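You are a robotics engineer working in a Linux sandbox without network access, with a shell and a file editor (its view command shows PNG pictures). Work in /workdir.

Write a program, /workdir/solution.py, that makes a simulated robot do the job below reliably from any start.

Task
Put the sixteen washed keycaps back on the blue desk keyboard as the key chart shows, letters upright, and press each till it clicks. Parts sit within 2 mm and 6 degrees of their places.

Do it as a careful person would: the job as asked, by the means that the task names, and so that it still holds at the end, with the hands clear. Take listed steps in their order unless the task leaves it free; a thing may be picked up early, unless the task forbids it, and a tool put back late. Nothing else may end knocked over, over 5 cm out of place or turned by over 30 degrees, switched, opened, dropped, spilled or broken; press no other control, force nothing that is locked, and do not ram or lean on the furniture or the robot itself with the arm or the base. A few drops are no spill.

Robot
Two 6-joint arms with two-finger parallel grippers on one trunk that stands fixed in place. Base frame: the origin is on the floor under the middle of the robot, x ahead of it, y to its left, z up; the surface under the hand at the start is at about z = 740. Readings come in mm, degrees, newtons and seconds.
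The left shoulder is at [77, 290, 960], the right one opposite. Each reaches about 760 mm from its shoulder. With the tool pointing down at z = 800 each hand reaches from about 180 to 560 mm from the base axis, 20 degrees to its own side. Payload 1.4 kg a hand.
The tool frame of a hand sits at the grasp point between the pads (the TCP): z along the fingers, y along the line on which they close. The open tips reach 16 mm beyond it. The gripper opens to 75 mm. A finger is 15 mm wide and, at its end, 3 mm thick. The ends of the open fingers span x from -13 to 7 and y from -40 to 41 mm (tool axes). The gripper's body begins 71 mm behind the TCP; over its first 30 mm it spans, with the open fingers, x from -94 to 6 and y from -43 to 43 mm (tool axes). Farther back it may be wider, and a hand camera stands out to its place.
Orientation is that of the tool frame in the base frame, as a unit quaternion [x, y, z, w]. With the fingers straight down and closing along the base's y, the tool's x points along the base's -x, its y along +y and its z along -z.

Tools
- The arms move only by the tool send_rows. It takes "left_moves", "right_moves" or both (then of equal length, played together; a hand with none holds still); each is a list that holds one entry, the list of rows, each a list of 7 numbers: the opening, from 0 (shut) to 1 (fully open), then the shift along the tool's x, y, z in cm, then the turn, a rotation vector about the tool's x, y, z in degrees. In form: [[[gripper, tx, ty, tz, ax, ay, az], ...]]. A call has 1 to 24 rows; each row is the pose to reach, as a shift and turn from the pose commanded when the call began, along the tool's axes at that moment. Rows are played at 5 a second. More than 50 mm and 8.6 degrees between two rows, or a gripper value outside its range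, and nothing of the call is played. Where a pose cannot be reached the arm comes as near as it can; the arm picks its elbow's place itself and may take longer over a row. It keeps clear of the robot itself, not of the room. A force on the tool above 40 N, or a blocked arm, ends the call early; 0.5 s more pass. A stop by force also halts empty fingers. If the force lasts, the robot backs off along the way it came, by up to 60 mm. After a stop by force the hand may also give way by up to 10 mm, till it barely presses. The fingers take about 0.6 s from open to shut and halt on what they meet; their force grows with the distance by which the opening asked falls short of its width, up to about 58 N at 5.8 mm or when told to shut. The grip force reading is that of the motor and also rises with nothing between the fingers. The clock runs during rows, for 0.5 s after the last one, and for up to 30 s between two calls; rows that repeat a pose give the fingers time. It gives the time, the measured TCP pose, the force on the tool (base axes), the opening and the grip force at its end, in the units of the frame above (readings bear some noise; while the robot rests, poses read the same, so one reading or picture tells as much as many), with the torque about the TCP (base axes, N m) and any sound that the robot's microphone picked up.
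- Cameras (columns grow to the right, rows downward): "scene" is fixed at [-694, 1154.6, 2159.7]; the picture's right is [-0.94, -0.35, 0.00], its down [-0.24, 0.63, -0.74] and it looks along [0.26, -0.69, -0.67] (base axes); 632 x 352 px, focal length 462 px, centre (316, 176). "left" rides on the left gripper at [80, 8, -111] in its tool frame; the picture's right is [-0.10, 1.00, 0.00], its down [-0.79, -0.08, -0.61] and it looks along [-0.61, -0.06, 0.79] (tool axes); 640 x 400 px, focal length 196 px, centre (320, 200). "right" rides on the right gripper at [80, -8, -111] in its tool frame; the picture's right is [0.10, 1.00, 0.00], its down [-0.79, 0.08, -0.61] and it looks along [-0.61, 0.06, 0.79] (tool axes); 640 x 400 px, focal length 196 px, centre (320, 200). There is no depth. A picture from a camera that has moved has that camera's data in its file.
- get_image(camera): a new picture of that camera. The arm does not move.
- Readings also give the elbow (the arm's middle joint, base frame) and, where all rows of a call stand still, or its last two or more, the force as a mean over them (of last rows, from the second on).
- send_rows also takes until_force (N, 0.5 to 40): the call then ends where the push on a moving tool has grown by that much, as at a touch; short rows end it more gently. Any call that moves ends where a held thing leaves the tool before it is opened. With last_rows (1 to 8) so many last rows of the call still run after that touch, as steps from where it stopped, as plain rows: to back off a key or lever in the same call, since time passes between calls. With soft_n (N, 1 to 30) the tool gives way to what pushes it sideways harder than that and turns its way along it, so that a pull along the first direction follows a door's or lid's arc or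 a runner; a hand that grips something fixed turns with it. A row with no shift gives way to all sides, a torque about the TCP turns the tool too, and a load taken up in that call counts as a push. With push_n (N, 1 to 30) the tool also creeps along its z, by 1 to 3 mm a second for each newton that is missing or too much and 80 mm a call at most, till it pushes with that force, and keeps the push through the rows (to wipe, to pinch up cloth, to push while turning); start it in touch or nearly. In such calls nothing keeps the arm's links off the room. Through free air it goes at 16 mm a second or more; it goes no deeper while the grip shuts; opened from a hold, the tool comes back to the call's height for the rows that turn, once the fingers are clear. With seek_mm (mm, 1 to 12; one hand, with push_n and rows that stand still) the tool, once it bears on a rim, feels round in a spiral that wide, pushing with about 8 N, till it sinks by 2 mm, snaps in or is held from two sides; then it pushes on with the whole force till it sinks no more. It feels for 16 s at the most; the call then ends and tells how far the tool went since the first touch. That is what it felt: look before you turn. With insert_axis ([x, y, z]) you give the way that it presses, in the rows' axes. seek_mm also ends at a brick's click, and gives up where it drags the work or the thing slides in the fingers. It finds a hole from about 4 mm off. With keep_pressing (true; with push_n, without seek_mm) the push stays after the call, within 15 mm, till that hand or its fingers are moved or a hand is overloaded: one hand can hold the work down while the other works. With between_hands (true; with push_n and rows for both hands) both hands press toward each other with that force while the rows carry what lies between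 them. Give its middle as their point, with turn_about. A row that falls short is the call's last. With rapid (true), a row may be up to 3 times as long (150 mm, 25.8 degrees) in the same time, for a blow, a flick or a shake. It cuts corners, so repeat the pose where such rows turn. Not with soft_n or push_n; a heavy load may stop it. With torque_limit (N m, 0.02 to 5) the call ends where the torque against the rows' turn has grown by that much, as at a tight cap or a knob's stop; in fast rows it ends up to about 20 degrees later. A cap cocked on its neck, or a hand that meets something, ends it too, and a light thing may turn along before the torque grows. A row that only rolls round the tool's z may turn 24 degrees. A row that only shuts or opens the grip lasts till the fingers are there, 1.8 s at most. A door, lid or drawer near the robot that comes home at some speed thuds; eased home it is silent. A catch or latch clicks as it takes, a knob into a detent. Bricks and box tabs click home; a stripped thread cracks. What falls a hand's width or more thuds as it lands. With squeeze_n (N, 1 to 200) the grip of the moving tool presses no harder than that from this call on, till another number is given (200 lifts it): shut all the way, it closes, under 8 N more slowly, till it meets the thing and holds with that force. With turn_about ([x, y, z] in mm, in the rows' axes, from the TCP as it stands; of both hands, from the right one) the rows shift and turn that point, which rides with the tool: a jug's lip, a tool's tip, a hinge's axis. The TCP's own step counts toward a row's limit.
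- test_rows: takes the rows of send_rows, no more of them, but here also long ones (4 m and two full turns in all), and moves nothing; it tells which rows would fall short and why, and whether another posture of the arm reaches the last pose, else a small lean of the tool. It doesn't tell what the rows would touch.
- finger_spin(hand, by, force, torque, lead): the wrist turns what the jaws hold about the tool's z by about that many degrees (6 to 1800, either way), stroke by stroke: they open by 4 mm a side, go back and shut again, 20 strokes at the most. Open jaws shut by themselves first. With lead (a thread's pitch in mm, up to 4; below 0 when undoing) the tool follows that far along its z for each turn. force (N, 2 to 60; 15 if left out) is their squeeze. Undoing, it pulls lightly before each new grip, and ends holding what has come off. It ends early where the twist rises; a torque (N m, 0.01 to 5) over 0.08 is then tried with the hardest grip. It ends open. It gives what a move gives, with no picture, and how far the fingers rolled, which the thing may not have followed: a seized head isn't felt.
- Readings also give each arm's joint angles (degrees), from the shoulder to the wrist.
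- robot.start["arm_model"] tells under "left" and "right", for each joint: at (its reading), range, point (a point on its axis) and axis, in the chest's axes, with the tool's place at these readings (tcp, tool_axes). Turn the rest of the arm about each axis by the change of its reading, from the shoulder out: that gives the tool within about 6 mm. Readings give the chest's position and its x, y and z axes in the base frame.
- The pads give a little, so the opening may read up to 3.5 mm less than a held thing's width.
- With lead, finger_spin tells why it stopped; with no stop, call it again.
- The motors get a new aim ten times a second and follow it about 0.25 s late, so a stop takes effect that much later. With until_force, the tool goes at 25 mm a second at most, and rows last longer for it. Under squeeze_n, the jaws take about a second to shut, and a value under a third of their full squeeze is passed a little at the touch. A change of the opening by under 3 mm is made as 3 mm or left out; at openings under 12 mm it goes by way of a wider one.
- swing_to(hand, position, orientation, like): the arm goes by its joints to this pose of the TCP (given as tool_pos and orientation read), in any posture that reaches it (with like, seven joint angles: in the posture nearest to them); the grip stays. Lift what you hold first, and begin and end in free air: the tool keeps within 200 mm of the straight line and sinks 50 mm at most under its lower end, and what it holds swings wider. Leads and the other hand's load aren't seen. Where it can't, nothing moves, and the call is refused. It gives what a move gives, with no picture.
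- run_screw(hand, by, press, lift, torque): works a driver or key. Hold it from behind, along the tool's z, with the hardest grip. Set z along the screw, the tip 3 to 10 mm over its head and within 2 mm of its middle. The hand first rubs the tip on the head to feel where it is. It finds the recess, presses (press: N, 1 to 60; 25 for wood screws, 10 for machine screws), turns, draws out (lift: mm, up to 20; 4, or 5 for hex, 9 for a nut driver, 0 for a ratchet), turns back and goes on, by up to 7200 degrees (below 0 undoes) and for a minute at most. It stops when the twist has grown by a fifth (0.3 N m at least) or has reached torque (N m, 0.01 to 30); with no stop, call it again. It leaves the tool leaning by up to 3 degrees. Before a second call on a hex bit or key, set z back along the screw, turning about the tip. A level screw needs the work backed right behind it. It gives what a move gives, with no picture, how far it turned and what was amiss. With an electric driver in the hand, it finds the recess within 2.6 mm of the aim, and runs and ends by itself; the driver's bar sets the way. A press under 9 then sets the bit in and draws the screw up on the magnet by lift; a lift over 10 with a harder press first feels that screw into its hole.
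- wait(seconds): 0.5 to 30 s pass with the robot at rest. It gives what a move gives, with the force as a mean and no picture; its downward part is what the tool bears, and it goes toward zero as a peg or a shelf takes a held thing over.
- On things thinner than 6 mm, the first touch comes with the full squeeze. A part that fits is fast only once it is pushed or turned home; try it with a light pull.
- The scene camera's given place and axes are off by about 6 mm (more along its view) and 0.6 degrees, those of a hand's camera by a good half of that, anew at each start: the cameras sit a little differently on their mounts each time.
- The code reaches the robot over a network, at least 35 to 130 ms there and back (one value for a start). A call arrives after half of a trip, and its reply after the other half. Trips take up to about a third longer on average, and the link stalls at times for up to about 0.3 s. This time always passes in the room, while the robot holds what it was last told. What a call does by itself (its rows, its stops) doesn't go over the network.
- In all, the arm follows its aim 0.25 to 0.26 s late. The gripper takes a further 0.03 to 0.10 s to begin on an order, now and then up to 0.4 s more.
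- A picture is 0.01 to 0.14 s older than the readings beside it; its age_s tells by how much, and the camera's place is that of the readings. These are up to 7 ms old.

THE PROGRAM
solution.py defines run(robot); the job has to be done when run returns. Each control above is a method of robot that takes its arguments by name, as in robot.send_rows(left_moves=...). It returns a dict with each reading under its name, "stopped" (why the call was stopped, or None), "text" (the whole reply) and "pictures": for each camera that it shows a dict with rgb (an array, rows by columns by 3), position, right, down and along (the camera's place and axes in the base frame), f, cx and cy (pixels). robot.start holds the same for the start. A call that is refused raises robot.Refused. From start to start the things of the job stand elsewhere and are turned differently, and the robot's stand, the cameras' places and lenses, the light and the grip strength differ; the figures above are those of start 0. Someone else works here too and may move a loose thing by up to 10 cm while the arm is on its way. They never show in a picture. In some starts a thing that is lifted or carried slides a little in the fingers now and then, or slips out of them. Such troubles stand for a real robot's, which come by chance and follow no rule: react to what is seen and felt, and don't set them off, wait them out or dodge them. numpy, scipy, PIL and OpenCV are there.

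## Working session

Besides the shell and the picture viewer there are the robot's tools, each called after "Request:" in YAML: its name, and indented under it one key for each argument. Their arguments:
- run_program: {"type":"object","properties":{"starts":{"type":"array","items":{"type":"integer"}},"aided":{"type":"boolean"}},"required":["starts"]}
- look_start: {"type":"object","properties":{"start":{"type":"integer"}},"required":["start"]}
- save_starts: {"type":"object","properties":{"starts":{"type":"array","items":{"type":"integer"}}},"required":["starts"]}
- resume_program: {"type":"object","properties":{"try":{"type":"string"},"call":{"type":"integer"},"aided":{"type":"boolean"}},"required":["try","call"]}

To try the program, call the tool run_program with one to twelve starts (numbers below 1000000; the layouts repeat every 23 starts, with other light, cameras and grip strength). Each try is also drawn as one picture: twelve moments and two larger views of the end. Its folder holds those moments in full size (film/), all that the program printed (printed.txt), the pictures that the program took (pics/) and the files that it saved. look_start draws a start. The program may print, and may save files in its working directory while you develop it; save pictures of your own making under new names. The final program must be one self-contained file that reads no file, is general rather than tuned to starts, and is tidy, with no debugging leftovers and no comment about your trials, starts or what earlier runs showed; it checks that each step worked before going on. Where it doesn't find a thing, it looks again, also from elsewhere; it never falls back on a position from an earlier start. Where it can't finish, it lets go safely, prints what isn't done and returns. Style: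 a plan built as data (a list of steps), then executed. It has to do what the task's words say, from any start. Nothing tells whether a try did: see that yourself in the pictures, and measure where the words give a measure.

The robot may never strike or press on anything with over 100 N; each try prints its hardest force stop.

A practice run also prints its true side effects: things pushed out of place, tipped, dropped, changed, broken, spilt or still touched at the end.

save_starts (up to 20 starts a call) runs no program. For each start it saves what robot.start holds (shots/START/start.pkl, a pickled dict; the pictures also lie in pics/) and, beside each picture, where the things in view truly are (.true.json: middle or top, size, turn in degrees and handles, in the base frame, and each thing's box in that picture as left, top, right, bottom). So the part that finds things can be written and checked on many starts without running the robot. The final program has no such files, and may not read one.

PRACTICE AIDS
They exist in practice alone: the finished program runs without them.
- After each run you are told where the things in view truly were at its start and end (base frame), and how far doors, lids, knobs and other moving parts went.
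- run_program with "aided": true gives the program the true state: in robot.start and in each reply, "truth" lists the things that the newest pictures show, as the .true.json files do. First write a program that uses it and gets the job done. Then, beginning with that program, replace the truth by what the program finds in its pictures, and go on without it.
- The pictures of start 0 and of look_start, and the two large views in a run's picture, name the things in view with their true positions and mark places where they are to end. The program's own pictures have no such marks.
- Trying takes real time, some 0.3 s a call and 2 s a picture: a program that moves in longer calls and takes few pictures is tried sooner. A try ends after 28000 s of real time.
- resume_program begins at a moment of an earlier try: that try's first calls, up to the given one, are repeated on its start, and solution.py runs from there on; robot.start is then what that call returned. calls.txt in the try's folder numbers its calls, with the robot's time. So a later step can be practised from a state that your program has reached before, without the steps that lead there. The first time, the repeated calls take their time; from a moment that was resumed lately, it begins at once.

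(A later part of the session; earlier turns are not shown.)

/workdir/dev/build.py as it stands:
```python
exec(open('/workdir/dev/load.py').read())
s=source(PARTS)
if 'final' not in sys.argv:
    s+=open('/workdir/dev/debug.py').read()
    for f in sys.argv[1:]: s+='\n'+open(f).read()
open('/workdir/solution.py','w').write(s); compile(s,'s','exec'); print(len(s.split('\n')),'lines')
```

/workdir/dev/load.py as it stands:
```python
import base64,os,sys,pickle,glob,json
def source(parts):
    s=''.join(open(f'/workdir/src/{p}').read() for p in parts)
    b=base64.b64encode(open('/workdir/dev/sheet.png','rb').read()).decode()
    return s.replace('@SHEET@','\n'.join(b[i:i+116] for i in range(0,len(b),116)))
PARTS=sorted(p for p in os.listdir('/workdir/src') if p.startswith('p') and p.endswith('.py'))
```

```bash
cd /workdir && cat src/p5_plan.py
```

```text
# ---------------------------------------------------------------- choosing grasps and viewpoints

GRIP_HEIGHT = 7.0  # of the fingers' lowest edge over the cap's base; lower, they jam between the keys
DEEP_GRIP_HEIGHT = 5.0  # for a cap that only goes to another spot on the table
FINGER_ROOM = 4.5  # beside a cap, for each open finger
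HOOK_GAP = 6.0  # between a cap and the shut fingers that come down behind it
HOVER = 45.0
CARRY_HEIGHT = KEY_TOPS + 18
TRAVEL_HEIGHT = 805.0
MOST_SHOVED = 37.0  # how far the keyboard may be pushed aside
BARRED = 50.0  # the cost of going just beyond a limit
PITCHES = (12, -12, 20, -20, 27, -27, 33, -33, 38, -37, 43, 47)
STEEP_PITCHES = (66, -66, 73, -73, 80, -80)
GRIPPER_BODY = np.r_[box((4, -46, -96), (-48, 0, 48), (-87, -120)), box((-5, -87), (-40, 40), (-190, -260))]
CAMERA_BODY = apply(shift(78, 0, -127) @ turn("y", -37.5), box((-13, 13), (-21, 21), (0, -26)))
HAND_BODY = np.r_[GRIPPER_BODY, CAMERA_BODY]

Grasp = namedtuple("Grasp", "side hold width pitch skew")  # hold: the tip's pose in the cap's frame
Move = namedtuple("Move", "cost action grasp goal")  # goal: the pose on the table afterwards
NO_MOVE = Move(math.inf, None, None, None)


def lowest_edge(pitch):
    """The point of the fingers' ends that meets a cap's sloping sides."""
    return np.array([5 if pitch > 0 else -8, 0, 0])


def hand_points(opening):
    """Points on the outside of the hand, in the tip's frame."""
    fingers = [(x, sign * (opening / 2 + thickness), -up)
               for up, thickness in ((0, 2.6), (8, 3.8), (16, 5), (24, 6.3), (40, 11), (60, 19))
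               for x in (5, -1.5 - up / 2, -8 - 0.9 * up) for sign in (1, -1)]
    return np.r_[fingers, HAND_BODY]


def wrist_room(T, q):
    """How high the wrist is over the table; where it bends back, its motor hangs lower."""
    return (T @ inverse(WRIST_TO_TIP))[2, 3] - TABLE - 30 - 75 * max(0.0, math.sin(link_angles(q)[2]))


def shortfall(value, least, ample):
    """A cost that rises from 0 at `ample` to 1 at `least`; a little below that it is barred, then infinite."""
    share = max(0.0, (ample - value) / (ample - least))
    return share ** 2 if share <= 1 else BARRED * share if share < 1.25 else math.inf


def ways(step, distances):
    """Shifts over the table, in directions so many degrees apart."""
    return [distance * turn("z", angle)[:2, 0] for angle in range(0, 360, step) for distance in distances]


def grip_height(grasp):
    """Of the fingers' lowest edge over the cap's base."""
    return apply(grasp.hold, lowest_edge(grasp.pitch))[2]


def pick_pose(T, grasp):
    """The tip's pose for gripping a cap that lies at T; the closing fingers undo a skew."""
    return T @ turn("z", grasp.skew) @ grasp.hold


def pick_opening(grasp):
    skew = math.radians(abs(grasp.skew))
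    return grasp.width and grasp.width * (math.cos(skew) + math.sin(skew)) + 2 * FINGER_ROOM


def doubt(grasp, failed):
    """A cost for each grasp like this one that has failed."""
    return 2 * sum(grasp.side == other.side and length(between(grasp.hold, other.hold)[3:]) < 45 for other in failed)


def grasps(key, T, height=GRIP_HEIGHT):
    """Ways to hold a cap that lies at T by two opposite faces."""
    widths = {1: 18.0, 2: CAP_HEIGHT + 2} if is_bar(key) else {0: 2 * key.half, 1: 18.0}
    for side, (axis, width), sign, pitch in itertools.product(SIDES, widths.items(), (1, -1), PITCHES):
        x, y, z = sign * T[:3, axis]
        if abs(z) > 0.3:
            continue
        if upright(T):
            places, reach = [(0, 0, height)], -lowest_edge(pitch)
        elif is_bar(key):
            places, reach = [(0, 0, CAP_HEIGHT / 2)] if axis == 2 else [(-50, 0, 1), (50, 0, 1)], (0, 0, 3.5)
        else:
            places, reach = [(0, 0, 1)], (0, 0, 3.5)
        for place in places:
            hand = level(*apply(T, place), math.degrees(math.atan2(-x, y))) @ turn("y", 180 - pitch) @ shift(*reach)
            yield Grasp(side, inverse(T) @ hand, width, pitch, 0)


def rough_grasps(key, T):
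    """Grasps that only serve to carry a cap: askew on a small one, off the middle of a long one."""
    for grasp in grasps(key, T, DEEP_GRIP_HEIGHT) if abs(T[2, 2]) > 0.9 else ():
        if key.half < 10:
            yield from (grasp._replace(skew=skew) for skew in (-14, 14, -28, 28))
        elif grasp.width < 19:
            yield from (grasp._replace(hold=shift(share * key.half) @ grasp.hold) for share in (-0.35, 0.35, -0.7, 0.7))


def hooks(T, solid, way):
    """Ways to set shut fingers behind a thing at T that fills this box, so as to move it along this direction."""
    fingers, centre = hand_points(0)[:-len(HAND_BODY)], solid[0][:2, 3]
    for side, lean, roll in itertools.product(SIDES, (0, 20, 30, 38, 45, 52), (0, -90, 90)):
        x, y = centre - SHOULDER[side][:2]
        hand = turn("z", math.degrees(math.atan2(y, x))) @ turn("y", -lean) @ turn("z", roll) @ DOWN
        hand[2, 3] = TABLE + 3 - apply(hand, fingers)[:, 2].min()
        for gap in range(12, 180, 3):
            pose = shift(*(centre - gap * way)) @ hand
            if box_distance(apply(pose, fingers), *solid) > HOOK_GAP - 1:
                yield Grasp(side, inverse(T) @ pose, 0, lean, 0)
                break


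def ramp_cost(T, ahead):
    """A cost for shut fingers at this pose that slope so that they would ride up on a wall ahead."""
    end, _, above = (apply(T, hand_points(0)[:18])[:, :2] @ ahead).reshape(3, 6).max(1)
    return shortfall(end - above, -5, 1)


def grasp_cost(grasp):
    off_middle = max(abs(grasp.hold[0, 3]) - 10, 0) if grasp.width else 0
    return (grasp.pitch / 25) ** 2 + 0.4 * (grasp.width > 19) + abs(grasp.skew) / 10 + off_middle / 10


def resting(key, T):
    """A cap with the orientation of T on the table, over the origin."""
    return on_table(key, shift(*-middle(T)) @ T)


def tumbles(key, T, grasp):
    """Tilts in which to let go of an overturned cap so that it falls on a face nearer its base.

    From its top a cap goes by way of a side, but the space bar is tipped end over end.
    """
    goal, slack, pitches = 0, 42, PITCHES
    if tilt(T) > 150:
        goal, slack, pitches = (0, 72, STEEP_PITCHES) if is_bar(key) else (SIDE_TILT, 22, PITCHES)
    for pitch, roll in [*((pitch, 0) for pitch in pitches), (grasp.pitch, -64), (grasp.pitch, 64)]:
        hand = pick_pose(T, grasp) @ turn("y", grasp.pitch) @ turn("x", roll) @ turn("y", -pitch)
        rest = resting(key, hand @ inverse(grasp.hold))
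        unsteady = goal and (roll or (key.half > 10 and abs(rest[2, 0]) > 0.3))
        if abs(tilt(rest) - goal) < slack and not unsteady:
            heights = apply(rest @ grasp.hold, hand_points(pick_opening(grasp)))[:, 2] - TABLE
            lift = max(1.0, 3 - heights[:6].min())
            if heights[-len(HAND_BODY):].min() + lift > 8:
                yield 4 * ((tilt(rest) - goal) / slack) ** 2 + (pitch / 30) ** 2 + abs(roll) / 30, shift(z=lift) @ rest


def remoteness(spot):
    """A cost for a spot on the table so near the trunk, or so far out, that some grasps are barred."""
    away = min(length(spot - shoulder[:2]) for shoulder in SHOULDER.values())
    return np.interp(spot[0], (240, 330), (1, 0)) + np.interp(away, (420, 520), (0, 1))


class Planner:
    """Rates poses of the hands for reach and clearance, and picks the next move of a cap."""

    def __init__(self, scene):
        self.scene = scene
        self.blind = set()  # sides whose cameras show too little to guide the hand

    def reach_cost(self, side, T):
        if side in self.blind:
            return math.inf
        q = self.scene.estimate.joints(side, T)
        across = -SIDES[side] * T[1, 3]
        cost = (shortfall(joint_room(q), 5, 15) + 4 * shortfall(q[2] - STRAIGHT_ELBOW, 20, 58)
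                + shortfall(260 - across, 0, 160) + shortfall(wrist_room(T, q), 25, 50))
        return cost + 6 * shortfall(trunk_room(side, q), 1, 20) if cost < math.inf else cost

    def pose_cost(self, side, T, opening, name=None, on_keyboard=False):
        """How awkward it is to come down to this pose; the cap `name` is no obstacle."""
        cost = self.reach_cost(side, T)
        if cost == math.inf:
            return cost
        cost = max(cost, self.reach_cost(side, shift(z=CAP_HEIGHT + 4 if on_keyboard else HOVER) @ T))
        points = apply(T, hand_points(opening))
        body = points[-len(HAND_BODY):]
        cost += shortfall(body[:, 2].min() - TABLE, 8, 30) + shortfall(points[:, 2].min() - TABLE, 1, 2)
        if not self.scene.has_keyboard or cost == math.inf:
            return cost
        board = self.scene.solid("keyboard")
        cost += shortfall(box_distance(body, *board), 3, 20)
        if on_keyboard:
            return cost
        cost += 2 * shortfall(box_distance(points, *board), -2, 8)
        for other in self.scene.lying - {name}:
            if length(self.scene.place(other) - T[:2, 3]) < 220:
                cost += 2 * shortfall(box_distance(points, *self.scene.solid(other)), -4, 6)
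        low = points[(points[:, 2] < TABLE + 45) & (np.linalg.norm(points[:, :2] - T[:2, 3], axis=1) > 25)]
        return cost + 0.1 * np.count_nonzero(~self.scene.is_bare(low))

    def pick_cost(self, key, T, grasp):
        return self.pose_cost(grasp.side, pick_pose(T, grasp), pick_opening(grasp), key.name)

    def is_free(self, key, spot, margin=22):
        """Whether there is bare table all round the spot, away from the keyboard and the other caps."""
        room = key.half + margin
        ring = box(np.linspace(-room, room, 7), np.linspace(-room, room, 7), (0,))[:, :2]
        ring = ring[np.linalg.norm(ring, axis=1) <= room + 1]
        return (box_distance([(*spot, TABLE)], *self.scene.solid("keyboard")) > room + 10
                and self.scene.is_bare(spot + ring).all()
                and all(length(spot - self.scene.place(other)) > room + KEYS[other].half
                        for other in self.scene.lying - {key.name}))

    def is_way_free(self, name, way):
        """Whether the keyboard or a cap can slide this way without meeting anything."""
        T, half = self.scene.solid(name)
        points = apply(T, box(np.linspace(-1, 1, 15), np.linspace(-1, 1, 5), (-1, 1)) * half)
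        swept = np.concatenate([points + (*way * share, 0) for share in np.linspace(0.25, 1, 6)])
        ahead = swept[(np.abs(apply(inverse(T), swept)) > half + 16).any(1)]
        others = [self.scene.solid(other) for other in {"keyboard", *self.scene.lying} - {name}]
        return (self.scene.is_bare(ahead).sum() >= 0.8 * len(ahead)
                and all(box_distance(swept, *other) > min(6, box_distance(points, *other) - 1) for other in others))

    def free_spots(self, key, *places):
        """Free spots with what it costs to go by them between these places, cheapest first."""
        spots = [spot for spot in box(range(240, 580, 30), range(-360, 361, 30), (0,))[:, :2] if self.is_free(key, spot)]
        return sorted(((remoteness(spot) + sum(length(spot - place) for place in places) / 400, spot)
                       for spot in spots), key=first)

    def best_spot(self, key, spots, rest, needs, limit=math.inf):
        """The cheapest way to stand the cap as `rest` on a spot, so that it suits the grasps `needs`."""
        best = math.inf, None
        for way, spot in spots:
            for yaw in range(0, 360, 30) if way < limit else ():
                cost, goal = way, level(*spot, 0, yaw) @ rest
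                for grasp in needs:
                    cost += self.pick_cost(key, goal, grasp) if cost < limit else 0
                if cost < limit:
                    best, limit = (cost, goal), cost
        return best

    def push_cost(self, side, T):
        """How awkward it is to push down at this pose of the tip: the pose commanded must clear the trunk too."""
        cost = self.pose_cost(side, T, 18, on_keyboard=True)
        if cost < math.inf:
            room = trunk_room(side, pushing(side, self.scene.estimate.joints(side, T), (0, 0, -17)))
            cost += np.interp(room, (-15, 0, 12), (6, 2, 0))
        return cost

    def stem_cost(self, key, side, held):
        """The cost of bringing a cap so held to its stem, and the pose held: a blank cap fits both ways round."""
        pitch = -math.degrees(math.asin(held[0, 2]))
        if abs(held[1, 0]) > 0.7 and not (-30 < pitch < -16 or pitch > 16):  # the fingers would rest on the next row
            return math.inf, held
        options = [(0.0, held), (0.3 if is_bar(key) else math.inf, held @ turn("z", 180))]
        return min(((cost + self.push_cost(side, self.scene.slot(key) @ inverse(pose)), pose)
                    for cost, pose in cheapest(options, 2)), key=first)

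    def endings(self, key, T, grasp):
        """What a grasp can achieve, and at what cost: the stem for an upright cap, else a tumble."""
        if upright(T):
            return [(2 * grasp_cost(grasp) + self.stem_cost(key, grasp.side, inverse(grasp.hold))[0], None)]
        return list(tumbles(key, T, grasp))

    def rate_endings(self, key, T, failed):
        """The cost of each grasp's endings, wherever on the table the cap may lie."""
        return [(cost + doubt(grasp, failed), grasp) for grasp in grasps(key, T) for cost, _ in self.endings(key, T, grasp)]

    def direct(self, key, T, failed, spots):
        """The cheapest move that takes the cap straight to an ending."""
        moves = [(self.pick_cost(key, T, grasp) + doubt(grasp, failed) + cost, grasp, goal)
                 for grasp in grasps(key, T) for cost, goal in self.endings(key, T, grasp)]
        best = NO_MOVE
        for cost, grasp, goal in cheapest(moves, 6):
            if goal is not None:
                more, goal = self.best_spot(key, spots, goal, [grasp], best.cost - cost)
                cost += more
            if cost < best.cost:
                best = Move(cost, "insert" if goal is None else "carry", grasp, goal)
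        return best

    def relay(self, key, T, failed, spots, best):
        """A move to a free spot from which an ending can be reached, if that is cheaper than `best`."""
        picks = [(self.pick_cost(key, T, grasp) + doubt(grasp, failed) + grasp_cost(grasp) / 2, grasp)
                 for grasp in (*grasps(key, T, DEEP_GRIP_HEIGHT), *(rough_grasps(key, T) if best.cost > 5 else ()))]
        ends = self.rate_endings(key, T, failed)
        for (pick, now), (end, later) in itertools.product(cheapest(picks, 4), cheapest(ends, 4)):
            cost = pick + end + 2
            more, goal = self.best_spot(key, spots, resting(key, T), [later, now._replace(skew=0)], best.cost - cost)
            if cost + more < best.cost:
                best = Move(cost + more, "carry", now, goal)
        return best

    def drag(self, key, T, failed):
        """The cheapest move that draws the cap over the table to where it can be gripped."""
        options = []
        for way in ways(20, (30, 50, 70)):
            if self.is_way_free(key.name, way):
                goal = shift(*way) @ T
                grip = min(self.pick_cost(key, goal, grasp) + grasp_cost(grasp) for grasp in grasps(key, goal))
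                options.append((min(grip, 8 + min(length(goal[:2, 3] - p[:2]) for p in SHOULDER.values()) / 50), way, goal))
        moves = [(4 + grip + self.pick_cost(key, T, hook) + self.pick_cost(key, goal, hook) + grasp_cost(hook) / 2
                  + doubt(hook, failed), "drag", hook, goal)
                 for grip, way, goal in cheapest(options, 20)
                 for hook in hooks(T, self.scene.solid(key.name), way / length(way))]
        return Move(*min(moves + [NO_MOVE], key=first))

    def grip_on_keys(self, key, failed, action, height=GRIP_HEIGHT, yaw=0):
        """The cheapest way to grip a cap that lies on the keyboard at this key's place."""
        options = (grasp._replace(hold=turn("z", yaw) @ grasp.hold) for grasp in grasps(key, np.eye(4), height))
        return Move(*min(((self.endings(key, np.eye(4), grasp)[0][0] + doubt(grasp, failed), action, grasp, None)
                          for grasp in options), key=first))

    def shoves(self):
        """Moves that push the keyboard a little aside by the middle of one of its walls."""
        T = self.scene.pose("keyboard")
        for angle, distance in itertools.product(range(0, 360, 90), (16, 26, 36)):
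            ahead = (T @ turn("z", angle))[:2, 0]
            if length(self.scene.shoved + distance * ahead) < MOST_SHOVED and self.is_way_free("keyboard", distance * ahead):
                goal = shift(*distance * ahead) @ T
                moves = [Move(self.pose_cost(hook.side, T @ hook.hold, 0) + self.reach_cost(hook.side, goal @ hook.hold)
                              + 3 * ramp_cost(T @ hook.hold, ahead) + grasp_cost(hook) / 2, "shove", hook, goal)
                         for hook in hooks(T, self.scene.solid("keyboard"), ahead)]
                yield from cheapest(moves, 1)

    def or_make_room(self, plan, *arguments):
        """The move that this method plans, unless that gets much cheaper with the keyboard pushed a little aside."""
        best = plan(self, *arguments)
        for move in self.shoves() if best.cost > 8 else ():
            cost = move.cost + 3 + length(between(self.scene.pose("keyboard"), move.goal)) / 30
            if cost < best.cost:
                trial = copy.deepcopy(self)
                trial.scene.estimate.put("keyboard", move.goal)
                best = min(best, move._replace(cost=cost + plan(trial, *arguments).cost), key=first)
        return best

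    def on_keys(self, *arguments):
        return self.or_make_room(Planner.grip_on_keys, *arguments)

    def salvage(self, key, x, y, yaw, failed):
        """A stand-in for the key at the place on the keyboard where its cap has fallen, and a move to grip it there.

        The tries take turns between a cap that sticks out and one that has sunk into an empty slot.
        """
        for slot in (KEYS[name] for name in WASHED if name not in self.scene.seated):
            room = slot.half - key.half
            if len(failed) % 2 and room >= 0 and abs(x - slot.x) < slot.half and abs(y - slot.y) < 8:
                key = key._replace(x=np.clip(x, slot.x - room, slot.x + room), y=slot.y)
                return key, self.on_keys(key, failed, "salvage")
        key = key._replace(x=x, y=y)
        return key, self.on_keys(key, failed, "salvage", CAP_HEIGHT + (2, 0, 0, 1)[len(failed) % 4], yaw)

    def grip_on_table(self, key, failed):
        """The cheapest move that begins with a grip on a cap that lies on the table."""
        T = self.scene.pose(key.name)
        spots = self.free_spots(key, T[:2, 3], self.scene.slot(key)[:2, 3])
        return self.relay(key, T, failed, spots, self.direct(key, T, failed, spots))

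    def next_move(self, key, failed):
        """The best next move of a cap that lies on the table, given the grasps that have failed."""
        T = self.scene.pose(key.name)
        best = self.or_make_room(Planner.grip_on_table, key, failed)
        ending = min(self.rate_endings(key, T, failed), key=first, default=NO_MOVE)[0]
        if best.cost > ending + 10:
            drag = self.drag(key, T, failed)
            return min(best, drag._replace(cost=drag.cost + ending), key=first)
        return best

    def viewpoints(self, spot, height):
        """Sides and poses from which a hand's camera looks down on the spot, best first."""
        views = []
        for side, swing, back in itertools.product(SIDES, (0, -45, 45, -90, 90), range(0, 200, 30)):
            out = np.asarray(spot, float) - SHOULDER[side][:2]
            yaw = math.degrees(math.atan2(out[1], out[0])) + swing
            T = level(*(spot - back * out / length(out)), height, yaw) @ shift(28) @ DOWN
            cost = self.pose_cost(side, T, FULL_OPENING, on_keyboard=True) + back / 40 + abs(swing) / 90
            views.append((cost, side, swing, T))
        best = {}
        for cost, side, swing, T in sorted(views, key=first):
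            if cost < BARRED:
                best.setdefault((side, swing), (cost, side, T))
        return list(best.values())
```

```bash
cd /workdir && sed -n 1,270p src/p6_job.py
```

```text
# ---------------------------------------------------------------- the job

CARRY_SQUEEZE, PUSH_SQUEEZE = 10, 14
PUSH_FORCES = (6, 12, 17, 22, 27)
WIDTH_SLOPE = 5 / 11  # by how much a cap narrows for each millimetre of height
PAD_GIVE = 0.35
UNCLICKED = 1.0  # by how much a cap stands higher till it clicks
OVEREXPOSED = 215  # a brightness of the table at which legends wash out
SURVEY_SPOTS = [np.array([x, y]) for x in (480, 300, 620) for y in (100, -100, 300, -300)]


class Job:
    """The steps of the plan."""

    def __init__(self, robot):
        self.scene = Scene()
        self.planner = Planner(self.scene)
        self.arms = {side: Arm(robot, side, self.scene.estimate) for side in SIDES}
        self.inspected = set()
        self.setbacks = dict.fromkeys(WASHED, "it does not show on its stem")

    # ---- getting about and looking

    def park(self, side):
        arm = self.arms[side]
        if not arm.parked:
            arm.travel(shift(270, 450 * SIDES[side], 950) @ DOWN, 880)
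            arm.parked = True

    def use(self, side):
        """This arm, with the other one out of its way."""
        for other in SIDES.keys() - {side}:
            self.park(other)
        return self.arms[side]

    def view(self, side, T):
        """Take in what the camera shows from this pose; tell whether that includes the keyboard."""
        arm = self.use(side)
        arm.asked_opening = FULL_OPENING
        arm.travel(T, TRAVEL_HEIGHT)
        arm.set_opening(FULL_OPENING)
        picture = arm.look()
        found = self.scene.see_keyboard(picture)
        if self.scene.has_keyboard:
            self.scene.see_table(picture)
        if found:
            self.scene.see_stems(picture)
        return picture, found

    def view_spot(self, spot, height, rank=0, sides=SIDES):
        views = [(cost + self.arms[side].parked, side, T)
                 for cost, side, T in self.planner.viewpoints(spot, height) if side in sides]
        if views:
            with contextlib.suppress(Trouble):
                return self.view(*sorted(views, key=first)[rank % len(views)][1:])
        return None, False

    def measure_fingers(self, side):
        """Find where the camera truly sits, from pictures of the fingers against bare table."""
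        arm = self.use(side)
        for x, y in ((260, 380), (250, 220), (330, 300), (400, 120), (260, 60), (450, 250)):
            arm.travel(shift(x, y * SIDES[side], 840) @ turn("y", 195), TRAVEL_HEIGHT)
            pictures = []
            for opening in (FULL_OPENING, 58, 42, 26):
                arm.set_opening(opening)
                pictures.append(arm.look())
            if pictures[0].table_level > OVEREXPOSED:
                self.planner.blind.add(side)
                raise Trouble(f"the {side} camera is overexposed, so that hand is not used")
            mount = fit_mount(pictures)
            if mount is not None:
                arm.mount = mount
                return
        raise Trouble(f"the {side} fingers do not show clearly")

    def find_keyboard(self):
        last = self.scene.pose("keyboard")[:2, 3] if self.scene.has_keyboard else (420, 0)
        for spot in [last, *SURVEY_SPOTS]:
            picture, found = self.view_spot(spot, 900)
            if found:
                return
            guesses = keyboard_guesses(picture, self.scene.camera(picture), set(WASHED) - self.scene.seated) if picture else []
            if guesses and self.view_spot(guesses[0][:2, 3], 850)[1]:
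                return
        raise Trouble("the keyboard is not to be seen")

    def learn_arm(self, side):
        """Look at the keyboard from several postures, which shows the arm's errors."""
        for rank, (along, height) in enumerate(((0, 860), (70, 830), (-70, 830), (0, 900))):
            self.view_spot(apply(self.scene.pose("keyboard"), (along, 0, 0))[:2], height, rank, [side])

    def find_caps(self, names):
        """Look where these caps were last, at what lies unread, and round the table, till they are found."""
        scene = self.scene
        for rank, height in enumerate((820, 810, 840)):
            visited = []
            while missing := [name for name in names if name not in scene.lying | scene.on_stem | scene.seated]:
                last = [scene.place(name) for name in missing if name in scene.estimate.placed]
                near = last[0] if last else scene.pose("keyboard")[:2, 3]
                unread, others = (sorted(spots, key=lambda spot: length(spot - near)) for spots in (scene.unread, SURVEY_SPOTS))
                views = [(spot, height + 20) for spot in last] + [(spot, height) for spot in unread]
                views += [(spot, height + 60) for spot in others]
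                reach = 250 if len(last) == len(missing) else math.inf
                views = [(spot, z) for spot, z in views
                         if length(spot - near) < reach and all(length(spot - other) > 20 for other in visited)]
                if not views:
                    break
                visited.append(views[0][0])
                self.view_spot(*views[0], rank)

    def find_on_keyboard(self, key):
        """Where on the keyboard a cap has fallen: x, y and its turn."""
        scene, misfits = self.scene, []
        for rank, along in itertools.product(range(2), (-100, 0, 100)):
            picture, found = self.view_spot(apply(scene.pose("keyboard"), (along, 0, 0))[:2], 860, rank)
            if found:
                missing = set(WASHED) - scene.seated - scene.on_stem
                misfits.append(keyboard_misfit(picture, scene.in_camera(picture, scene.pose("keyboard")), missing))
        place = worst_patch(misfits, key) if misfits else None
        if place is None:
            raise CapGone("it is not to be seen")
        return place

    def inspect(self):
        """Make sure that each cap that has clicked shows on its stem, with its legend upright."""
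        scene = self.scene
        if scene.seated == self.inspected:
            return
        scene.on_stem -= scene.seated
        for rank, name in itertools.product(range(3), WASHED):
            if name in scene.seated - scene.on_stem:
                self.view_spot(scene.slot(KEYS[name])[:2, 3], 835, rank)
        scene.seated &= scene.on_stem
        self.inspected = set(scene.seated)

    # ---- handling a cap

    def hover_over(self, arm, key, grasp):
        """Bring the open hand over the cap and make sure that the grasp still suits it."""
        scene, planned = self.scene, self.scene.pose(key.name)
        hover = shift(z=HOVER) @ pick_pose(planned, grasp)
        arm.asked_opening = pick_opening(grasp)
        arm.travel(hover, hover[2, 3] + 5)
        arm.shake(arm.aim(hover))
        picture = arm.look()
        scene.see_keyboard(picture)
        if key.name not in scene.see_table(picture) and not (key.name in scene.lying and scene.track_cap(picture, key)):
            scene.lying.discard(key.name)
            raise Trouble("it is not where it was")
        change = between(planned, scene.pose(key.name))
        if length(change[:3]) > 15 or length(change[3:]) > 15:
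            raise Trouble("it has been moved")
        if self.planner.pick_cost(key, scene.pose(key.name), grasp) == math.inf:
            raise Trouble("there is no longer room for the hand")

    def close_in(self, arm, key, grasp, height, tolerance):
        """Bring the open fingers to this height over their grasp, by what the camera shows."""
        for _ in range(3):
            arm.settle(shift(z=height) @ pick_pose(self.scene.pose(key.name), grasp), tolerance, 6)
            picture = arm.look()
            self.scene.see_keyboard(picture, search=False)
            self.scene.track_cap(picture, key)
            miss = arm.tip()[:3, 3] - pick_pose(self.scene.pose(key.name), grasp)[:3, 3] - (0, 0, height)
            if length(miss[:2]) < tolerance[0] + 0.8 and abs(miss[2]) < tolerance[1] + 0.5:
                return
        if length(miss) > 6:
            raise Trouble("the hand does not get down to it")

    def grip(self, arm, key, grasp):
        """Shut the fingers on the cap; if the grip is a good one, it is then the arm's load."""
        T = self.scene.pose(key.name)
        hold = inverse(T) @ arm.tip()
        arm.shut(CARRY_SQUEEZE)
        if upright(T) and not grasp.skew:
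            height = (grasp.width - arm.opening - PAD_GIVE) / WIDTH_SLOPE
            if 1.5 < height < 10:
                self.scene.estimate.feel(arm.side, arm.q, lowest_edge(grasp.pitch), T[2, 3] + height)
            good = abs(height - grip_height(grasp)) < 1.2 + GRIP_HEIGHT - grip_height(grasp)
            across = grasp.hold[:3, 1]  # the fingers centre the cap and square it
            hold = turn("z", math.degrees(math.asin(np.cross(hold[:3, 1], across)[2]))) @ hold
            hold[:3, 3] -= across * (across @ hold[:3, 3])
            hold[2, 3] += height - apply(hold, lowest_edge(grasp.pitch))[2]
        else:
            good, hold = grasp.width - 4.8 < arm.opening < pick_opening(grasp) - 7.5, grasp.hold
        if good:
            arm.load = Load(key, grasp, inverse(hold), arm.opening)
        return good

    def pick(self, arm, key, grasp):
        """Grip a cap that lies on the table, and lift it."""
        self.hover_over(arm, key, grasp)
        self.close_in(arm, key, grasp, 13, (2.0, 2.5))
        for _ in range(4):
            self.close_in(arm, key, grasp, 0, (1.2, 0.9))
            if self.grip(arm, key, grasp):
                self.scene.lying.discard(key.name)
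                return arm.rise(arm.tip()[2, 3] + CARRY_HEIGHT - TABLE, step=6)
            missed = arm.opening < 8
            arm.set_opening(pick_opening(grasp))
            if missed:
                break
        self.scene.lying.discard(key.name)
        raise Trouble("the fingers get no good grip on it")

    def check_load(self, arm, picture):
        """Make sure that the cap is still held as it was, and note by its legend how it has slid."""
        key, _, held, opening = arm.load
        if abs(arm.opening - opening) > 1.6:
            raise Trouble("it has slid in the fingers")
        top = inverse(arm.mount) @ held @ shift(z=CAP_HEIGHT)
        if not is_bar(key) and picture.sharpness(top) > 0.85:
            score, offset = find_legend(picture, top, key, 5)
            along = np.cross(held[1, :3], (0, 0, 1))  # the only level way in which the fingers let it slide
            if score > 0.7:
                arm.load = arm.load._replace(pose=held @ shift(*along * (along[:2] @ offset)))

    def release(self, arm, opening, way, **options):
        """Set the fingers to this opening, draw them out this way, and go up."""
        arm.load = None
        arm.set_opening(opening, **options)
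        arm.shake(arm.aim(shift(*way) @ arm.tip()), 1.2)
        arm.rise(TRAVEL_HEIGHT - 15)

    def withdraw(self, arm, clicked=True):
        """Let go of a cap on the keyboard, and make sure that the fingers have come free of it and of the keys.

        Fingers that open between the keys can prise a neighbour loose. So they are drawn off a cap
        that has clicked lightly shut, which also tries whether it holds.
        """
        low, shut = arm.tip(), arm.opening
        for opening in [0] * clicked + [shut + 2.8, 0, shut + 2.8]:
            with contextlib.suppress(Trouble):
                self.release(arm, opening, (0, 0, 12), squeeze_n=1)
            if opening:
                arm.set_opening(shut + 12)
            if arm.opening > shut + 8 if opening else arm.opening < 8:
                return arm.rise(TRAVEL_HEIGHT - 15)
            arm.travel(low, step=5)
        raise Trouble("the fingers are stuck between the keys")

    def set_down(self, arm, goal, check=True):
        """Carry the load to this pose on the table and let it go."""
        key, _, held, _ = arm.load
        T = goal @ inverse(held)
        above = shift(z=CARRY_HEIGHT - TABLE) @ T
        arm.travel(above, above[2, 3], step=25)
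        picture = arm.look()
        self.scene.see_keyboard(picture)
        self.scene.see_table(picture)
        if check and not self.planner.is_free(key, goal[:2, 3], 12):
            raise Trouble("the spot for it is no longer free")
        arm.settle(shift(z=10) @ T, (3, 2), 2)
        arm.settle(T, (3, 1.5), 4)
        if tilt(goal) < 1:
            self.scene.estimate.put(key.name, goal, 12)
            self.scene.lying.add(key.name)
        else:
            self.scene.estimate.lose(key.name, goal)
        self.release(arm, arm.opening + 2 * FINGER_ROOM + 2, -22 * T[:3, 2])

    def sight_keyboard(self, arm):
        """Where the fingers hide the keys, look from nearer the keyboard's middle."""
        board, tip = self.scene.pose("keyboard"), arm.tip()
        in_view = apply(inverse(board), apply(tip, (45, 0, 0)))[:2]
        aside = board[:2, :2] @ (np.clip(in_view, (-95, -20), (95, 20)) - in_view)
        T = shift(*aside, CARRY_HEIGHT + CAP_HEIGHT - tip[2, 3]) @ tip
        if self.planner.reach_cost(arm.side, T) < BARRED:
            arm.travel(T, T[2, 3], step=25)
```

```bash
cd /workdir && sed -n 271,520p src/p6_job.py
```

```text
        if not self.scene.see_keyboard(arm.look()):
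            raise KeyboardGone("the keyboard is not where it was")

    def line_up(self, arm, key, held):
        """Bring the hand to just over the cap's stem; give the tip's pose for the cap to be home."""
        scene, low, hidden = self.scene, False, False
        for tries in range(8):
            cost, held = self.planner.stem_cost(key, arm.side, arm.load.pose if arm.load else held)
            if cost == math.inf:
                raise Trouble("the hand can no longer reach the stem")
            home, base = scene.slot(key) @ inverse(held), held[:3, 3]
            over = shift(z=CAP_HEIGHT + 4) @ home
            miss, askew = length((apply(arm.tip(), base) - apply(over, base))[:2]), length(between(arm.tip(), over)[3:])
            if low and miss < 1.2 + 0.15 * tries and askew < 1.6 + 0.25 * tries:
                return home, base
            low = miss < 12 and askew < 12
            if low:
                arm.settle(over, (0.9, 1.5), 3, base)
            else:
                carry = shift(z=CARRY_HEIGHT - KEY_TOPS - 4) @ over
                arm.travel(carry, carry[2, 3], step=25)
            picture = arm.look()
            if arm.load:
                self.check_load(arm, picture)
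            scene.estimate.loosen("keyboard", 0.3)
            if not scene.see_keyboard(picture) and not hidden:
                self.sight_keyboard(arm)
                low, hidden = False, True
        raise Trouble("the hand does not come to rest over the stem")

    def reach_in(self, arm, key, grasp):
        """Bring the open fingers to a cap that lies unclicked at this key's place; below the tops they have little room."""
        arm.set_opening(grasp.width + (-1.4 if grip_height(grasp) < CAP_HEIGHT - 2 else 26))
        home, base = self.line_up(arm, key, inverse(grasp.hold))
        arm.settle(shift(z=5) @ home, (0.8, 2.0), 4, base)
        arm.settle(shift(z=UNCLICKED) @ home, (1.0, 0.9), 3, base)

    def bear_down(self, arm, key, home):
        """Push down at this pose of the tip, harder and harder; tell whether the cap has clicked."""
        arm.clicked = False
        try:
            for force in PUSH_FORCES:
                if not arm.clicked:
                    arm.push(home, (0, 0, -force), squeeze_n=PUSH_SQUEEZE)
            arm.shake(arm.aim(arm.tip()), 1.2)
        except Trouble:
            if not arm.clicked:
                raise
        self.scene.estimate.loosen("keyboard", 1.5)
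        if arm.clicked:
            self.scene.note_click(key.name)
        return arm.clicked

    def push_home(self, arm, key, held):
        """Come down over the stem and push till the cap clicks."""
        for _ in range(2):
            home, base = self.line_up(arm, key, held)
            arm.settle(shift(z=5) @ home, (1.0, 2.5), 4, base)
            if arm.tip()[2, 3] < home[2, 3] + 9 and self.bear_down(arm, key, home):
                return
            arm.rise(CARRY_HEIGHT + GRIP_HEIGHT, step=5)
        raise Trouble("it does not click")

    # ---- the planner's moves

    def insert(self, arm, key, move):
        """Take the cap to its stem, push it home and let it go."""
        self.pick(arm, key, move.grasp)
        self.push_home(arm, key, arm.load.pose)
        self.withdraw(arm)

    def carry(self, arm, key, move):
        """Take the cap to another place on the table."""
        self.pick(arm, key, move.grasp)
        self.set_down(arm, move.goal)

    def drag(self, arm, key, move):
        """With shut fingers behind it, draw the cap over the table."""
        way = (move.goal - self.scene.pose(key.name))[:2, 3]
        self.hover_over(arm, key, move.grasp)
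        for height in (13, 0):
            self.close_in(arm, key, move.grasp, height, (2.0, 1.5))
        self.scene.lying.discard(key.name)
        self.scene.estimate.lose(key.name, move.goal)
        arm.slide(way * (1 + HOOK_GAP / length(way)))
        arm.rise(TRAVEL_HEIGHT - 15)

    def shove(self, arm, _, move):
        """With shut fingers at its wall, push the keyboard over the table."""
        scene, planned = self.scene, self.scene.pose("keyboard")
        way = (move.goal - planned)[:2, 3]
        if not self.view_spot(planned[:2, 3], 850, sides=[arm.side])[1]:
            raise KeyboardGone("the keyboard is not where it was")
        arm.asked_opening = 0
        for height in (HOVER, KEY_TOPS - TABLE, 0):
            if length(between(planned, scene.pose("keyboard"))) > 15:
                raise Trouble("the keyboard has been moved")
            T = shift(z=height) @ scene.pose("keyboard") @ move.grasp.hold
            arm.travel(T, T[2, 3], step=25)
            arm.settle(T, (2.0, 1.5), 4)
            scene.see_keyboard(arm.look())
        if arm.tip()[2, 3] > T[2, 3] + 5:
            raise Trouble("the fingers do not get down beside the keyboard")
        before = scene.pose("keyboard")
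        with contextlib.suppress(Trouble):
            arm.shove(way * (1 + (HOOK_GAP + 3) / length(way)))
        scene.shoved += way
        scene.estimate.put("keyboard", shift(*way) @ before)
        arm.rise(TRAVEL_HEIGHT)
        self.find_keyboard()
        scene.shoved += (scene.pose("keyboard") - before)[:2, 3] - way

    def press(self, arm, key, move):
        """Push home a cap that has fallen onto its stem: in the grip, which squares it, or else with shut fingers."""
        self.scene.on_stem.discard(key.name)
        for _ in range(3):
            self.reach_in(arm, key, move.grasp)
            self.scene.estimate.put(key.name, shift(z=UNCLICKED) @ self.scene.slot(key), 1)
            if self.grip(arm, key, move.grasp):
                self.push_home(arm, key, arm.load.pose)
                return self.withdraw(arm)
            self.withdraw(arm, clicked=False)
        arm.set_opening(0)
        self.push_home(arm, key, inverse(shift(z=CAP_HEIGHT - GRIP_HEIGHT) @ move.grasp.hold))
        arm.rise(TRAVEL_HEIGHT - 15)

    def press_again(self, arm, key, move):
        """Grip a cap that may have popped loose, which squares it, and push it down where it is."""
        self.reach_in(arm, key, move.grasp)
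        arm.shut(CARRY_SQUEEZE)
        clicked = self.bear_down(arm, key, self.scene.slot(key) @ move.grasp.hold)
        self.withdraw(arm)
        if not clicked:
            raise Trouble("it or a cap beside it has popped loose")

    def salvage(self, arm, key, move):
        """Take a cap that has fallen onto the keyboard, however it lies, and let it go just over the table."""
        self.reach_in(arm, key, move.grasp)
        arm.shut(CARRY_SQUEEZE)
        if not 8 < arm.opening < move.grasp.width + 9:
            self.withdraw(arm, clicked=False)
            raise Trouble("the fingers have missed it")
        grasp = move.grasp._replace(hold=shift(z=CAP_HEIGHT - grip_height(move.grasp)) @ move.grasp.hold)
        arm.load = Load(key, grasp, inverse(grasp.hold), arm.opening)
        self.scene.estimate.lose(key.name, arm.tip())
        self.let_go(arm)
        self.scene.lying.discard(key.name)

    def let_go(self, arm):
        """Free the hand; a cap that it still holds goes back on the table."""
        for tries_left in (2, 1, 0):
            if arm.load:
                key, grasp, held, _ = arm.load
                with contextlib.suppress(Trouble):
                    arm.rise(CARRY_HEIGHT + GRIP_HEIGHT)
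                    spots = self.planner.free_spots(key, arm.tip()[:2, 3])
                    rest = resting(key, self.scene.pose(key.name))
                    goal = self.planner.best_spot(key, spots, rest, [grasp._replace(skew=0)])[1]
                    self.set_down(arm, self.scene.pose(key.name) if goal is None else goal, tries_left)
        arm.rise(TRAVEL_HEIGHT - 15)

    def choose_move(self, name, failed):
        """Find the cap and give its key, or a stand-in for it, with its next move."""
        key = KEYS[name]
        self.find_caps([name])
        if name in self.scene.on_stem:
            return key, self.planner.on_keys(key, failed, "press_again" if name in self.scene.doubted else "press")
        if name in self.scene.lying:
            return key, self.planner.next_move(key, failed)
        return self.planner.salvage(key, *self.find_on_keyboard(key), failed)

    def make_move(self, key, move, failed):
        """Make a move; if it fails, note its grasp and free the hand."""
        if move.cost == math.inf:
            self.scene.lying.discard(key.name)  # it may have been seen wrongly, or moved since
            raise Trouble("no hand can get at it")
        arm = self.use(move.grasp.side)
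        try:
            getattr(self, move.action)(arm, key, move)
        except Trouble as trouble:
            failed.append(move.grasp)
            self.let_go(arm)
            if isinstance(trouble, KeyboardGone):
                self.find_keyboard()
            raise
        finally:
            while arm.pops:
                self.scene.note_pop(arm.pops.pop())

    def seat(self, name, limit, patience):
        """Bring one cap home, but leave it for later if a move on the table costs over `limit` or too many fail."""
        failed = []
        for _ in range(patience + 6):
            if name in self.scene.seated or not patience:
                return
            try:
                key, move = self.choose_move(name, failed)
                if name in self.scene.lying and move.cost > limit:
                    return
                self.make_move(key, move, failed)
            except Trouble as trouble:
                self.setbacks[name] = str(trouble)
                patience = 0 if isinstance(trouble, CapGone) or name in self.scene.doubted & self.scene.on_stem else patience - 1

    def report(self):
        """Print what is not done."""
        for name in WASHED:
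            if name not in self.scene.seated:
                print(f"Not done: the {name} cap; {self.setbacks[name]}.")
        print(f"{len(self.scene.seated)} of {len(WASHED)} caps have clicked home.")


def make_plan():
    """The steps in their order, each a method of Job and its arguments.

    The caps are gone through in rounds: the easy ones first, which makes room for the others.
    """
    def seat_all(limit, patience):
        return [(Job.seat, name, limit, patience) for name in WASHED]

    return [
        *((Job.measure_fingers, side) for side in SIDES),
        (Job.find_keyboard,),
        *((Job.learn_arm, side) for side in SIDES),
        (Job.find_caps, WASHED),
        *seat_all(3.5, 3),
        *seat_all(12, 3),
        *seat_all(math.inf, 6),
        (Job.inspect,),
        *seat_all(math.inf, 12),
        (Job.inspect,),
        *seat_all(math.inf, 6),
        *((Job.park, side) for side in SIDES),
    ]


def run(robot):
    job = Job(robot)
    for step, *arguments in make_plan():
        try:
            step(job, *arguments)
        except Trouble as trouble:
            print(f"In the step {step.__name__}: {trouble}.")
            if step is Job.find_keyboard:
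                break
    job.report()
```

```bash
cd /workdir && for s in 27 50 73 66 62 42 96 39; do echo "== $s"; grep -hE "POP|pop|OPENED" runs/063_start$s/printed.txt | head -5 | cut -c1-160; python3 dev/sum.py 063_start$s 2>/dev/null | tail -22 | cut -c1-170; done 2>&1 | head -150; python3 dev/build.py final; python3 -m pyflakes solution.py 2>&1 | head
```

```text
== 27
===== 063_start27 [627 1385s] done real 997 missing []
Space@93: r12>ins OK(stopped in row 4 (right hand): the held @121)
Back@122: r20>ins OK(stopped in row 5 (right hand): the held @144)
Enter@145: l-12>ins OK(stopped in row 4 (left hand): the held t@171)
W@172: r-12>ins OK(stopped in row 4 (right hand): the held @201)
R@202: l-12>ins OK(stopped in row 4 (left hand): the held t@229)
Y@230: l12>ins OK(stopped in row 4 (left hand): the held t@254)
P@255: l20>ins OK(stopped in row 5 (left hand): the held t@276)
D@277: l-12>ins OK(stopped in row 5 (left hand): the held t@301)
K@302: r12>ins OK(stopped in row 5 (right hand): the held @329)
B@330: r20>ins OK(stopped in row 5 (right hand): the held @354)
M@355: l12>ins OK(stopped in row 5 (left hand): the held t@386)
3@387: r-12>ins OK(stopped in row 5 (right hand): the held @415)
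Tab@416:>draw v2 r-12>ins OK(stopped in row 5 (right hand): the held @472)
G@473: r33>put r-12>ins OK(stopped in row 7 (right hand): the held @516)
C@517: l27>put l-12>ins OK(stopped in row 4 (left hand): the held t@567)
7@568: r38>put r-12>ins OK(stopped in row 8 (right hand): the held @611)
inspect@612: v4
inspect@626: | plain 0
== 50
===== 063_start50 [748 1730s] done real 1283 missing []
Space@85: r12(gone) v1 l12>ins OK(stopped in row 5 (left hand): the held t@122)
Back@123: r20>ins OK(stopped in row 4 (right hand): the held @149)
Enter@150: l-12>ins OK(stopped in row 5 (left hand): the held t@182)
W@183: r-12>ins OK(stopped in row 4 (right hand): the held @212)
R@213: l-20>ins(SLIP@239) v1
Y@245: l12>ins OK(stopped in row 5 (left hand): the held t@266)
P@267: l20>ins OK(stopped in row 5 (left hand): the held t@299)
D@300: l-20>ins OK(stopped in row 5 (left hand): the held t@335)
K@336: r12>ins OK(stopped in row 7 (right hand): the held @360)
B@361: r20>ins OK(stopped in row 5 (right hand): the held @389)
M@390: l12>ins OK(stopped in row 5 (left hand): the held t@417)
3@418: r-12>ins OK(stopped in row 5 (right hand): the held @445)
Tab@446:>draw v2 r-20>ins OK(stopped in row 4 (right hand): the held @500)
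R@502: l27t102>put v1 l47t102>put v1 l20>ins OK(stopped in row 4 (left hand): the held t@579)
G@580: r33>put r-12>ins OK(stopped in row 5 (right hand): the held @639)
C@640: l27>put l-12>ins OK(stopped in row 8 (left hand): the held t@688)
7@689: r43>put r-12>ins OK(stopped in row 4 (right hand): the held @735)
inspect@736: v3
inspect@747: | plain 0
== 73
===== 063_start73 [676 1534s] done real 1147 missing []
Space@83: r12>ins OK(stopped in row 4 (right hand): the held @107)
Back@108: r20>ins OK(stopped in row 5 (right hand): the held @131)
Enter@132: l-12>ins OK(stopped in row 4 (left hand): the held t@165)
W@166: r-12>ins OK(stopped in row 4 (right hand): the held @194)
R@195: l-20>ins OK(stopped in row 4 (left hand): the held t@229)
Y@230: l12>ins OK(stopped in row 4 (left hand): the held t@253)
P@254: l20>ins OK(stopped in row 5 (left hand): the held t@279)
D@280: l-20>ins OK(stopped in row 5 (left hand): the held t@305)
K@306: r12>ins OK(stopped in row 6 (right hand): the held @330)
B@331: r20>ins OK(stopped in row 5 (right hand): the held @356)
M@357: l12>ins OK(stopped in row 5 (left hand): the held t@385)
3@386: r-12(FORCE@396) r-27>ins OK(stopped in row 4 (right hand): the held @419)
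Tab@421:>draw v2 r-20>ins OK(stopped in row 5 (right hand): the held @478)
G@479: r33>put r-12>ins(SLIP@519)>reach>ins v1 OK(stopped in row 3 (left hand): the held t@548)
C@549: l27>put l-12>ins OK(stopped in row 5 (left hand): the held t@589)
7@590: r43>put r-12>ins(SLIP@635)>reach>ins v1 OK(stopped in row 6 (left hand): the held t@662)
inspect@663: v3
inspect@675: | plain 0
== 66
===== 063_start66 [783 1888s] done real 1309 missing []
Back@73: r20>ins>sight OK(stopped in row 4 (right hand): the held @99)
W@100: r27>ins(SLIP@116)>reach>ins v1 OK(stopped in row 7 (left hand): the held t@147)
P@148: r-12>ins OK(stopped in row 3 (right hand): the held @176)
D@177: l12>ins OK(stopped in row 10 (left hand): the held @201)
G@202: r12>ins OK(stopped in row 3 (right hand): the held @231)
K@232: r12>ins OK(stopped in row 4 (right hand): the held @258)
B@259: r20>ins OK(stopped in row 4 (right hand): the held @295)
M@296: r27(GRIP@308) v1
3@312: r27>ins OK(stopped in row 5 (right hand): the held @340)
7@341: r20>ins OK(stopped in row 4 (right hand): the held @377)
Space@378:>drag v1 l12>ins OK(stopped in row 2 (left hand): the held t@433)
Tab@435: l33>put l12>ins OK(stopped in row 4 (left hand): the held t@486)
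Enter@487: r33>ins OK(stopped in row 4 (right hand): the held @520)
R@524: l-12>put l12>ins OK(stopped in row 4 (left hand): the held t@569)
Y@570: l-12>put r12>ins OK(stopped in row 4 (right hand): the held @617)
C@618: r38>put l12>ins(SLIP@656)>reach>reach>reach>press v1 OK
M@742: r27>ins OK(stopped in row 9 (right hand): the held @764)
inspect@765: v4
inspect@782: | plain 0
== 62
===== 063_start62 [969 2320s] done real 1554 missing []
Back@89: r20>ins OK(stopped in row 4 (right hand): the held @111)
Y@112: r-12>ins OK(stopped in row 4 (right hand): the held @145)
P@146: r20>ins OK(stopped in row 4 (right hand): the held @175)
D@176: r27>ins OK(stopped in row 7 (right hand): the held @198)
G@199: r-12>ins OK(stopped in row 5 (right hand): the held @226)
C@227: r20>ins OK(stopped in row 4 (right hand): the held @255)
M@256: l12>put r-12>ins OK(stopped in row 5 (right hand): the held @323)
Tab@324: l27(the hand does not get down to it@350) l27(the hand does not get down to it@375) r33>ins OK(stopped in row 5 (right hand): the held @410)
Enter@417: l20>put r-12>ins OK(stopped in row 4 (right hand): the held @463)
W@464: l43>ins OK(stopped in row 2 (left hand): the held t@513)
K@514: r38>put r-12>ins OK(stopped in row 9 (right hand): the held @558)
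B@559: r43s14>put r-12>ins OK(stopped in row 5 (right hand): the held @604)
3@605: r33>ins OK(stopped in row 4 (right hand): the held @631)
Space@632:>drag>drag>drag>drag>drag v6 r20(GRIP@752) v1 r20>ins OK(stopped in row 5 (right hand): the held @779)
R@780:>drag(FORCE@807) v1 r43>ins(SLIP@830) v1 r33>ins OK(stopped in row 2 (right hand): the held @857)
7@858:>drag(the hand does not get down to it@884)>drag v1 l47s-28>put r27>ins OK(stopped in row 5 (right hand): the held @950)
inspect@951: v5
inspect@968: | plain 0
== 42
===== 063_start42 [585 1301s] done real 966 missing []
Space@78: l12>ins OK(stopped in row 4 (left hand): the held t@107)
Tab@108: l-12(GRIP@119) v1 l-12>ins OK(stopped in row 3 (left hand): the held t@147)
Back@148: l20>ins OK(stopped in row 3 (left hand): the held t@174)
Enter@175: l20>ins OK(stopped in row 4 (left hand): the held t@197)
R@204: l12>ins OK(stopped in row 4 (left hand): the held t@226)
Y@227: l12>ins OK(stopped in row 4 (left hand): the held t@254)
G@255: l-12>ins OK(stopped in row 5 (left hand): the held t@277)
K@278: l20>ins OK(stopped in row 4 (left hand): the held t@302)
C@303: l-12>ins OK(stopped in row 4 (left hand): the held t@328)
M@329: l-12>ins OK(stopped in row 5 (left hand): the held t@352)
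3@353: l-12>ins OK(stopped in row 4 (left hand): the held t@377)
7@378: l12>ins OK(stopped in row 4 (left hand): the held t@403)
W@404: l33>put l12>ins OK(stopped in row 5 (left hand): the held t@444)
P@445: r27>put l12>ins OK(stopped in row 4 (left hand): the held t@488)
D@489: l27>put l12>ins OK(stopped in row 4 (left hand): the held t@528)
B@529: l38>put l12>ins OK(stopped in row 4 (left hand): the held t@573)
inspect@574: v3
inspect@584: | plain 0
== 96
===== 063_start96 [670 1497s] done real 1050 missing []
Space@81: r12>ins OK(stopped in row 4 (right hand): the held @109)
Back@110: r20>ins OK(stopped in row 9 (right hand): the held @132)
Enter@133: l-12>ins OK(stopped in row 7 (left hand): the held t@160)
W@161: r-12>ins OK(stopped in row 4 (right hand): the held @194)
R@195: l-12>ins OK(stopped in row 4 (left hand): the held t@234)
Y@235: l12>ins OK(stopped in row 5 (left hand): the held t@268)
P@269: r12>ins OK(stopped in row 8 (right hand): the held @297)
D@298: l-12>ins OK(stopped in row 5 (left hand): the held t@325)
K@326: r12>ins OK(stopped in row 4 (right hand): the held @355)
B@356: r20>ins(SLIP@369) v1 r12>put r-12>ins OK(stopped in row 5 (right hand): the held @411)
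M@412: l12>ins OK(stopped in row 5 (left hand): the held t@437)
3@438: r-12>ins OK(stopped in row 6 (right hand): the held @464)
Tab@465:>draw v2 r-20>ins OK(stopped in row 5 (right hand): the held @517)
G@519: r33>put r-12>ins OK(stopped in row 5 (right hand): the held @561)
C@562: l27>put l-12>ins OK(stopped in row 4 (left hand): the held t@608)
7@609: r43>put r-12>ins OK(stopped in row 5 (right hand): the held @657)
inspect@658: v3
inspect@669: | plain 0
== 39
===== 063_start39 [1220 2920s] done real 1961 missing []
Back@167: r20>ins OK(stopped in row 5 (right hand): the held @192)
Y@193: r-12>ins(SLIP@215)>reach>ins v1 OK(stopped in row 6 (right hand): the held @243)
P@244: r20>ins OK(stopped in row 4 (right hand): the held @275)
D@276: r27>ins OK(stopped in row 4 (right hand): the held @302)
G@303: r-12>ins OK(stopped in row 4 (right hand): the held @328)
C@329: r20>ins OK(stopped in row 4 (right hand): the held @361)
2127 lines
python3.13: No module named pyflakes
```

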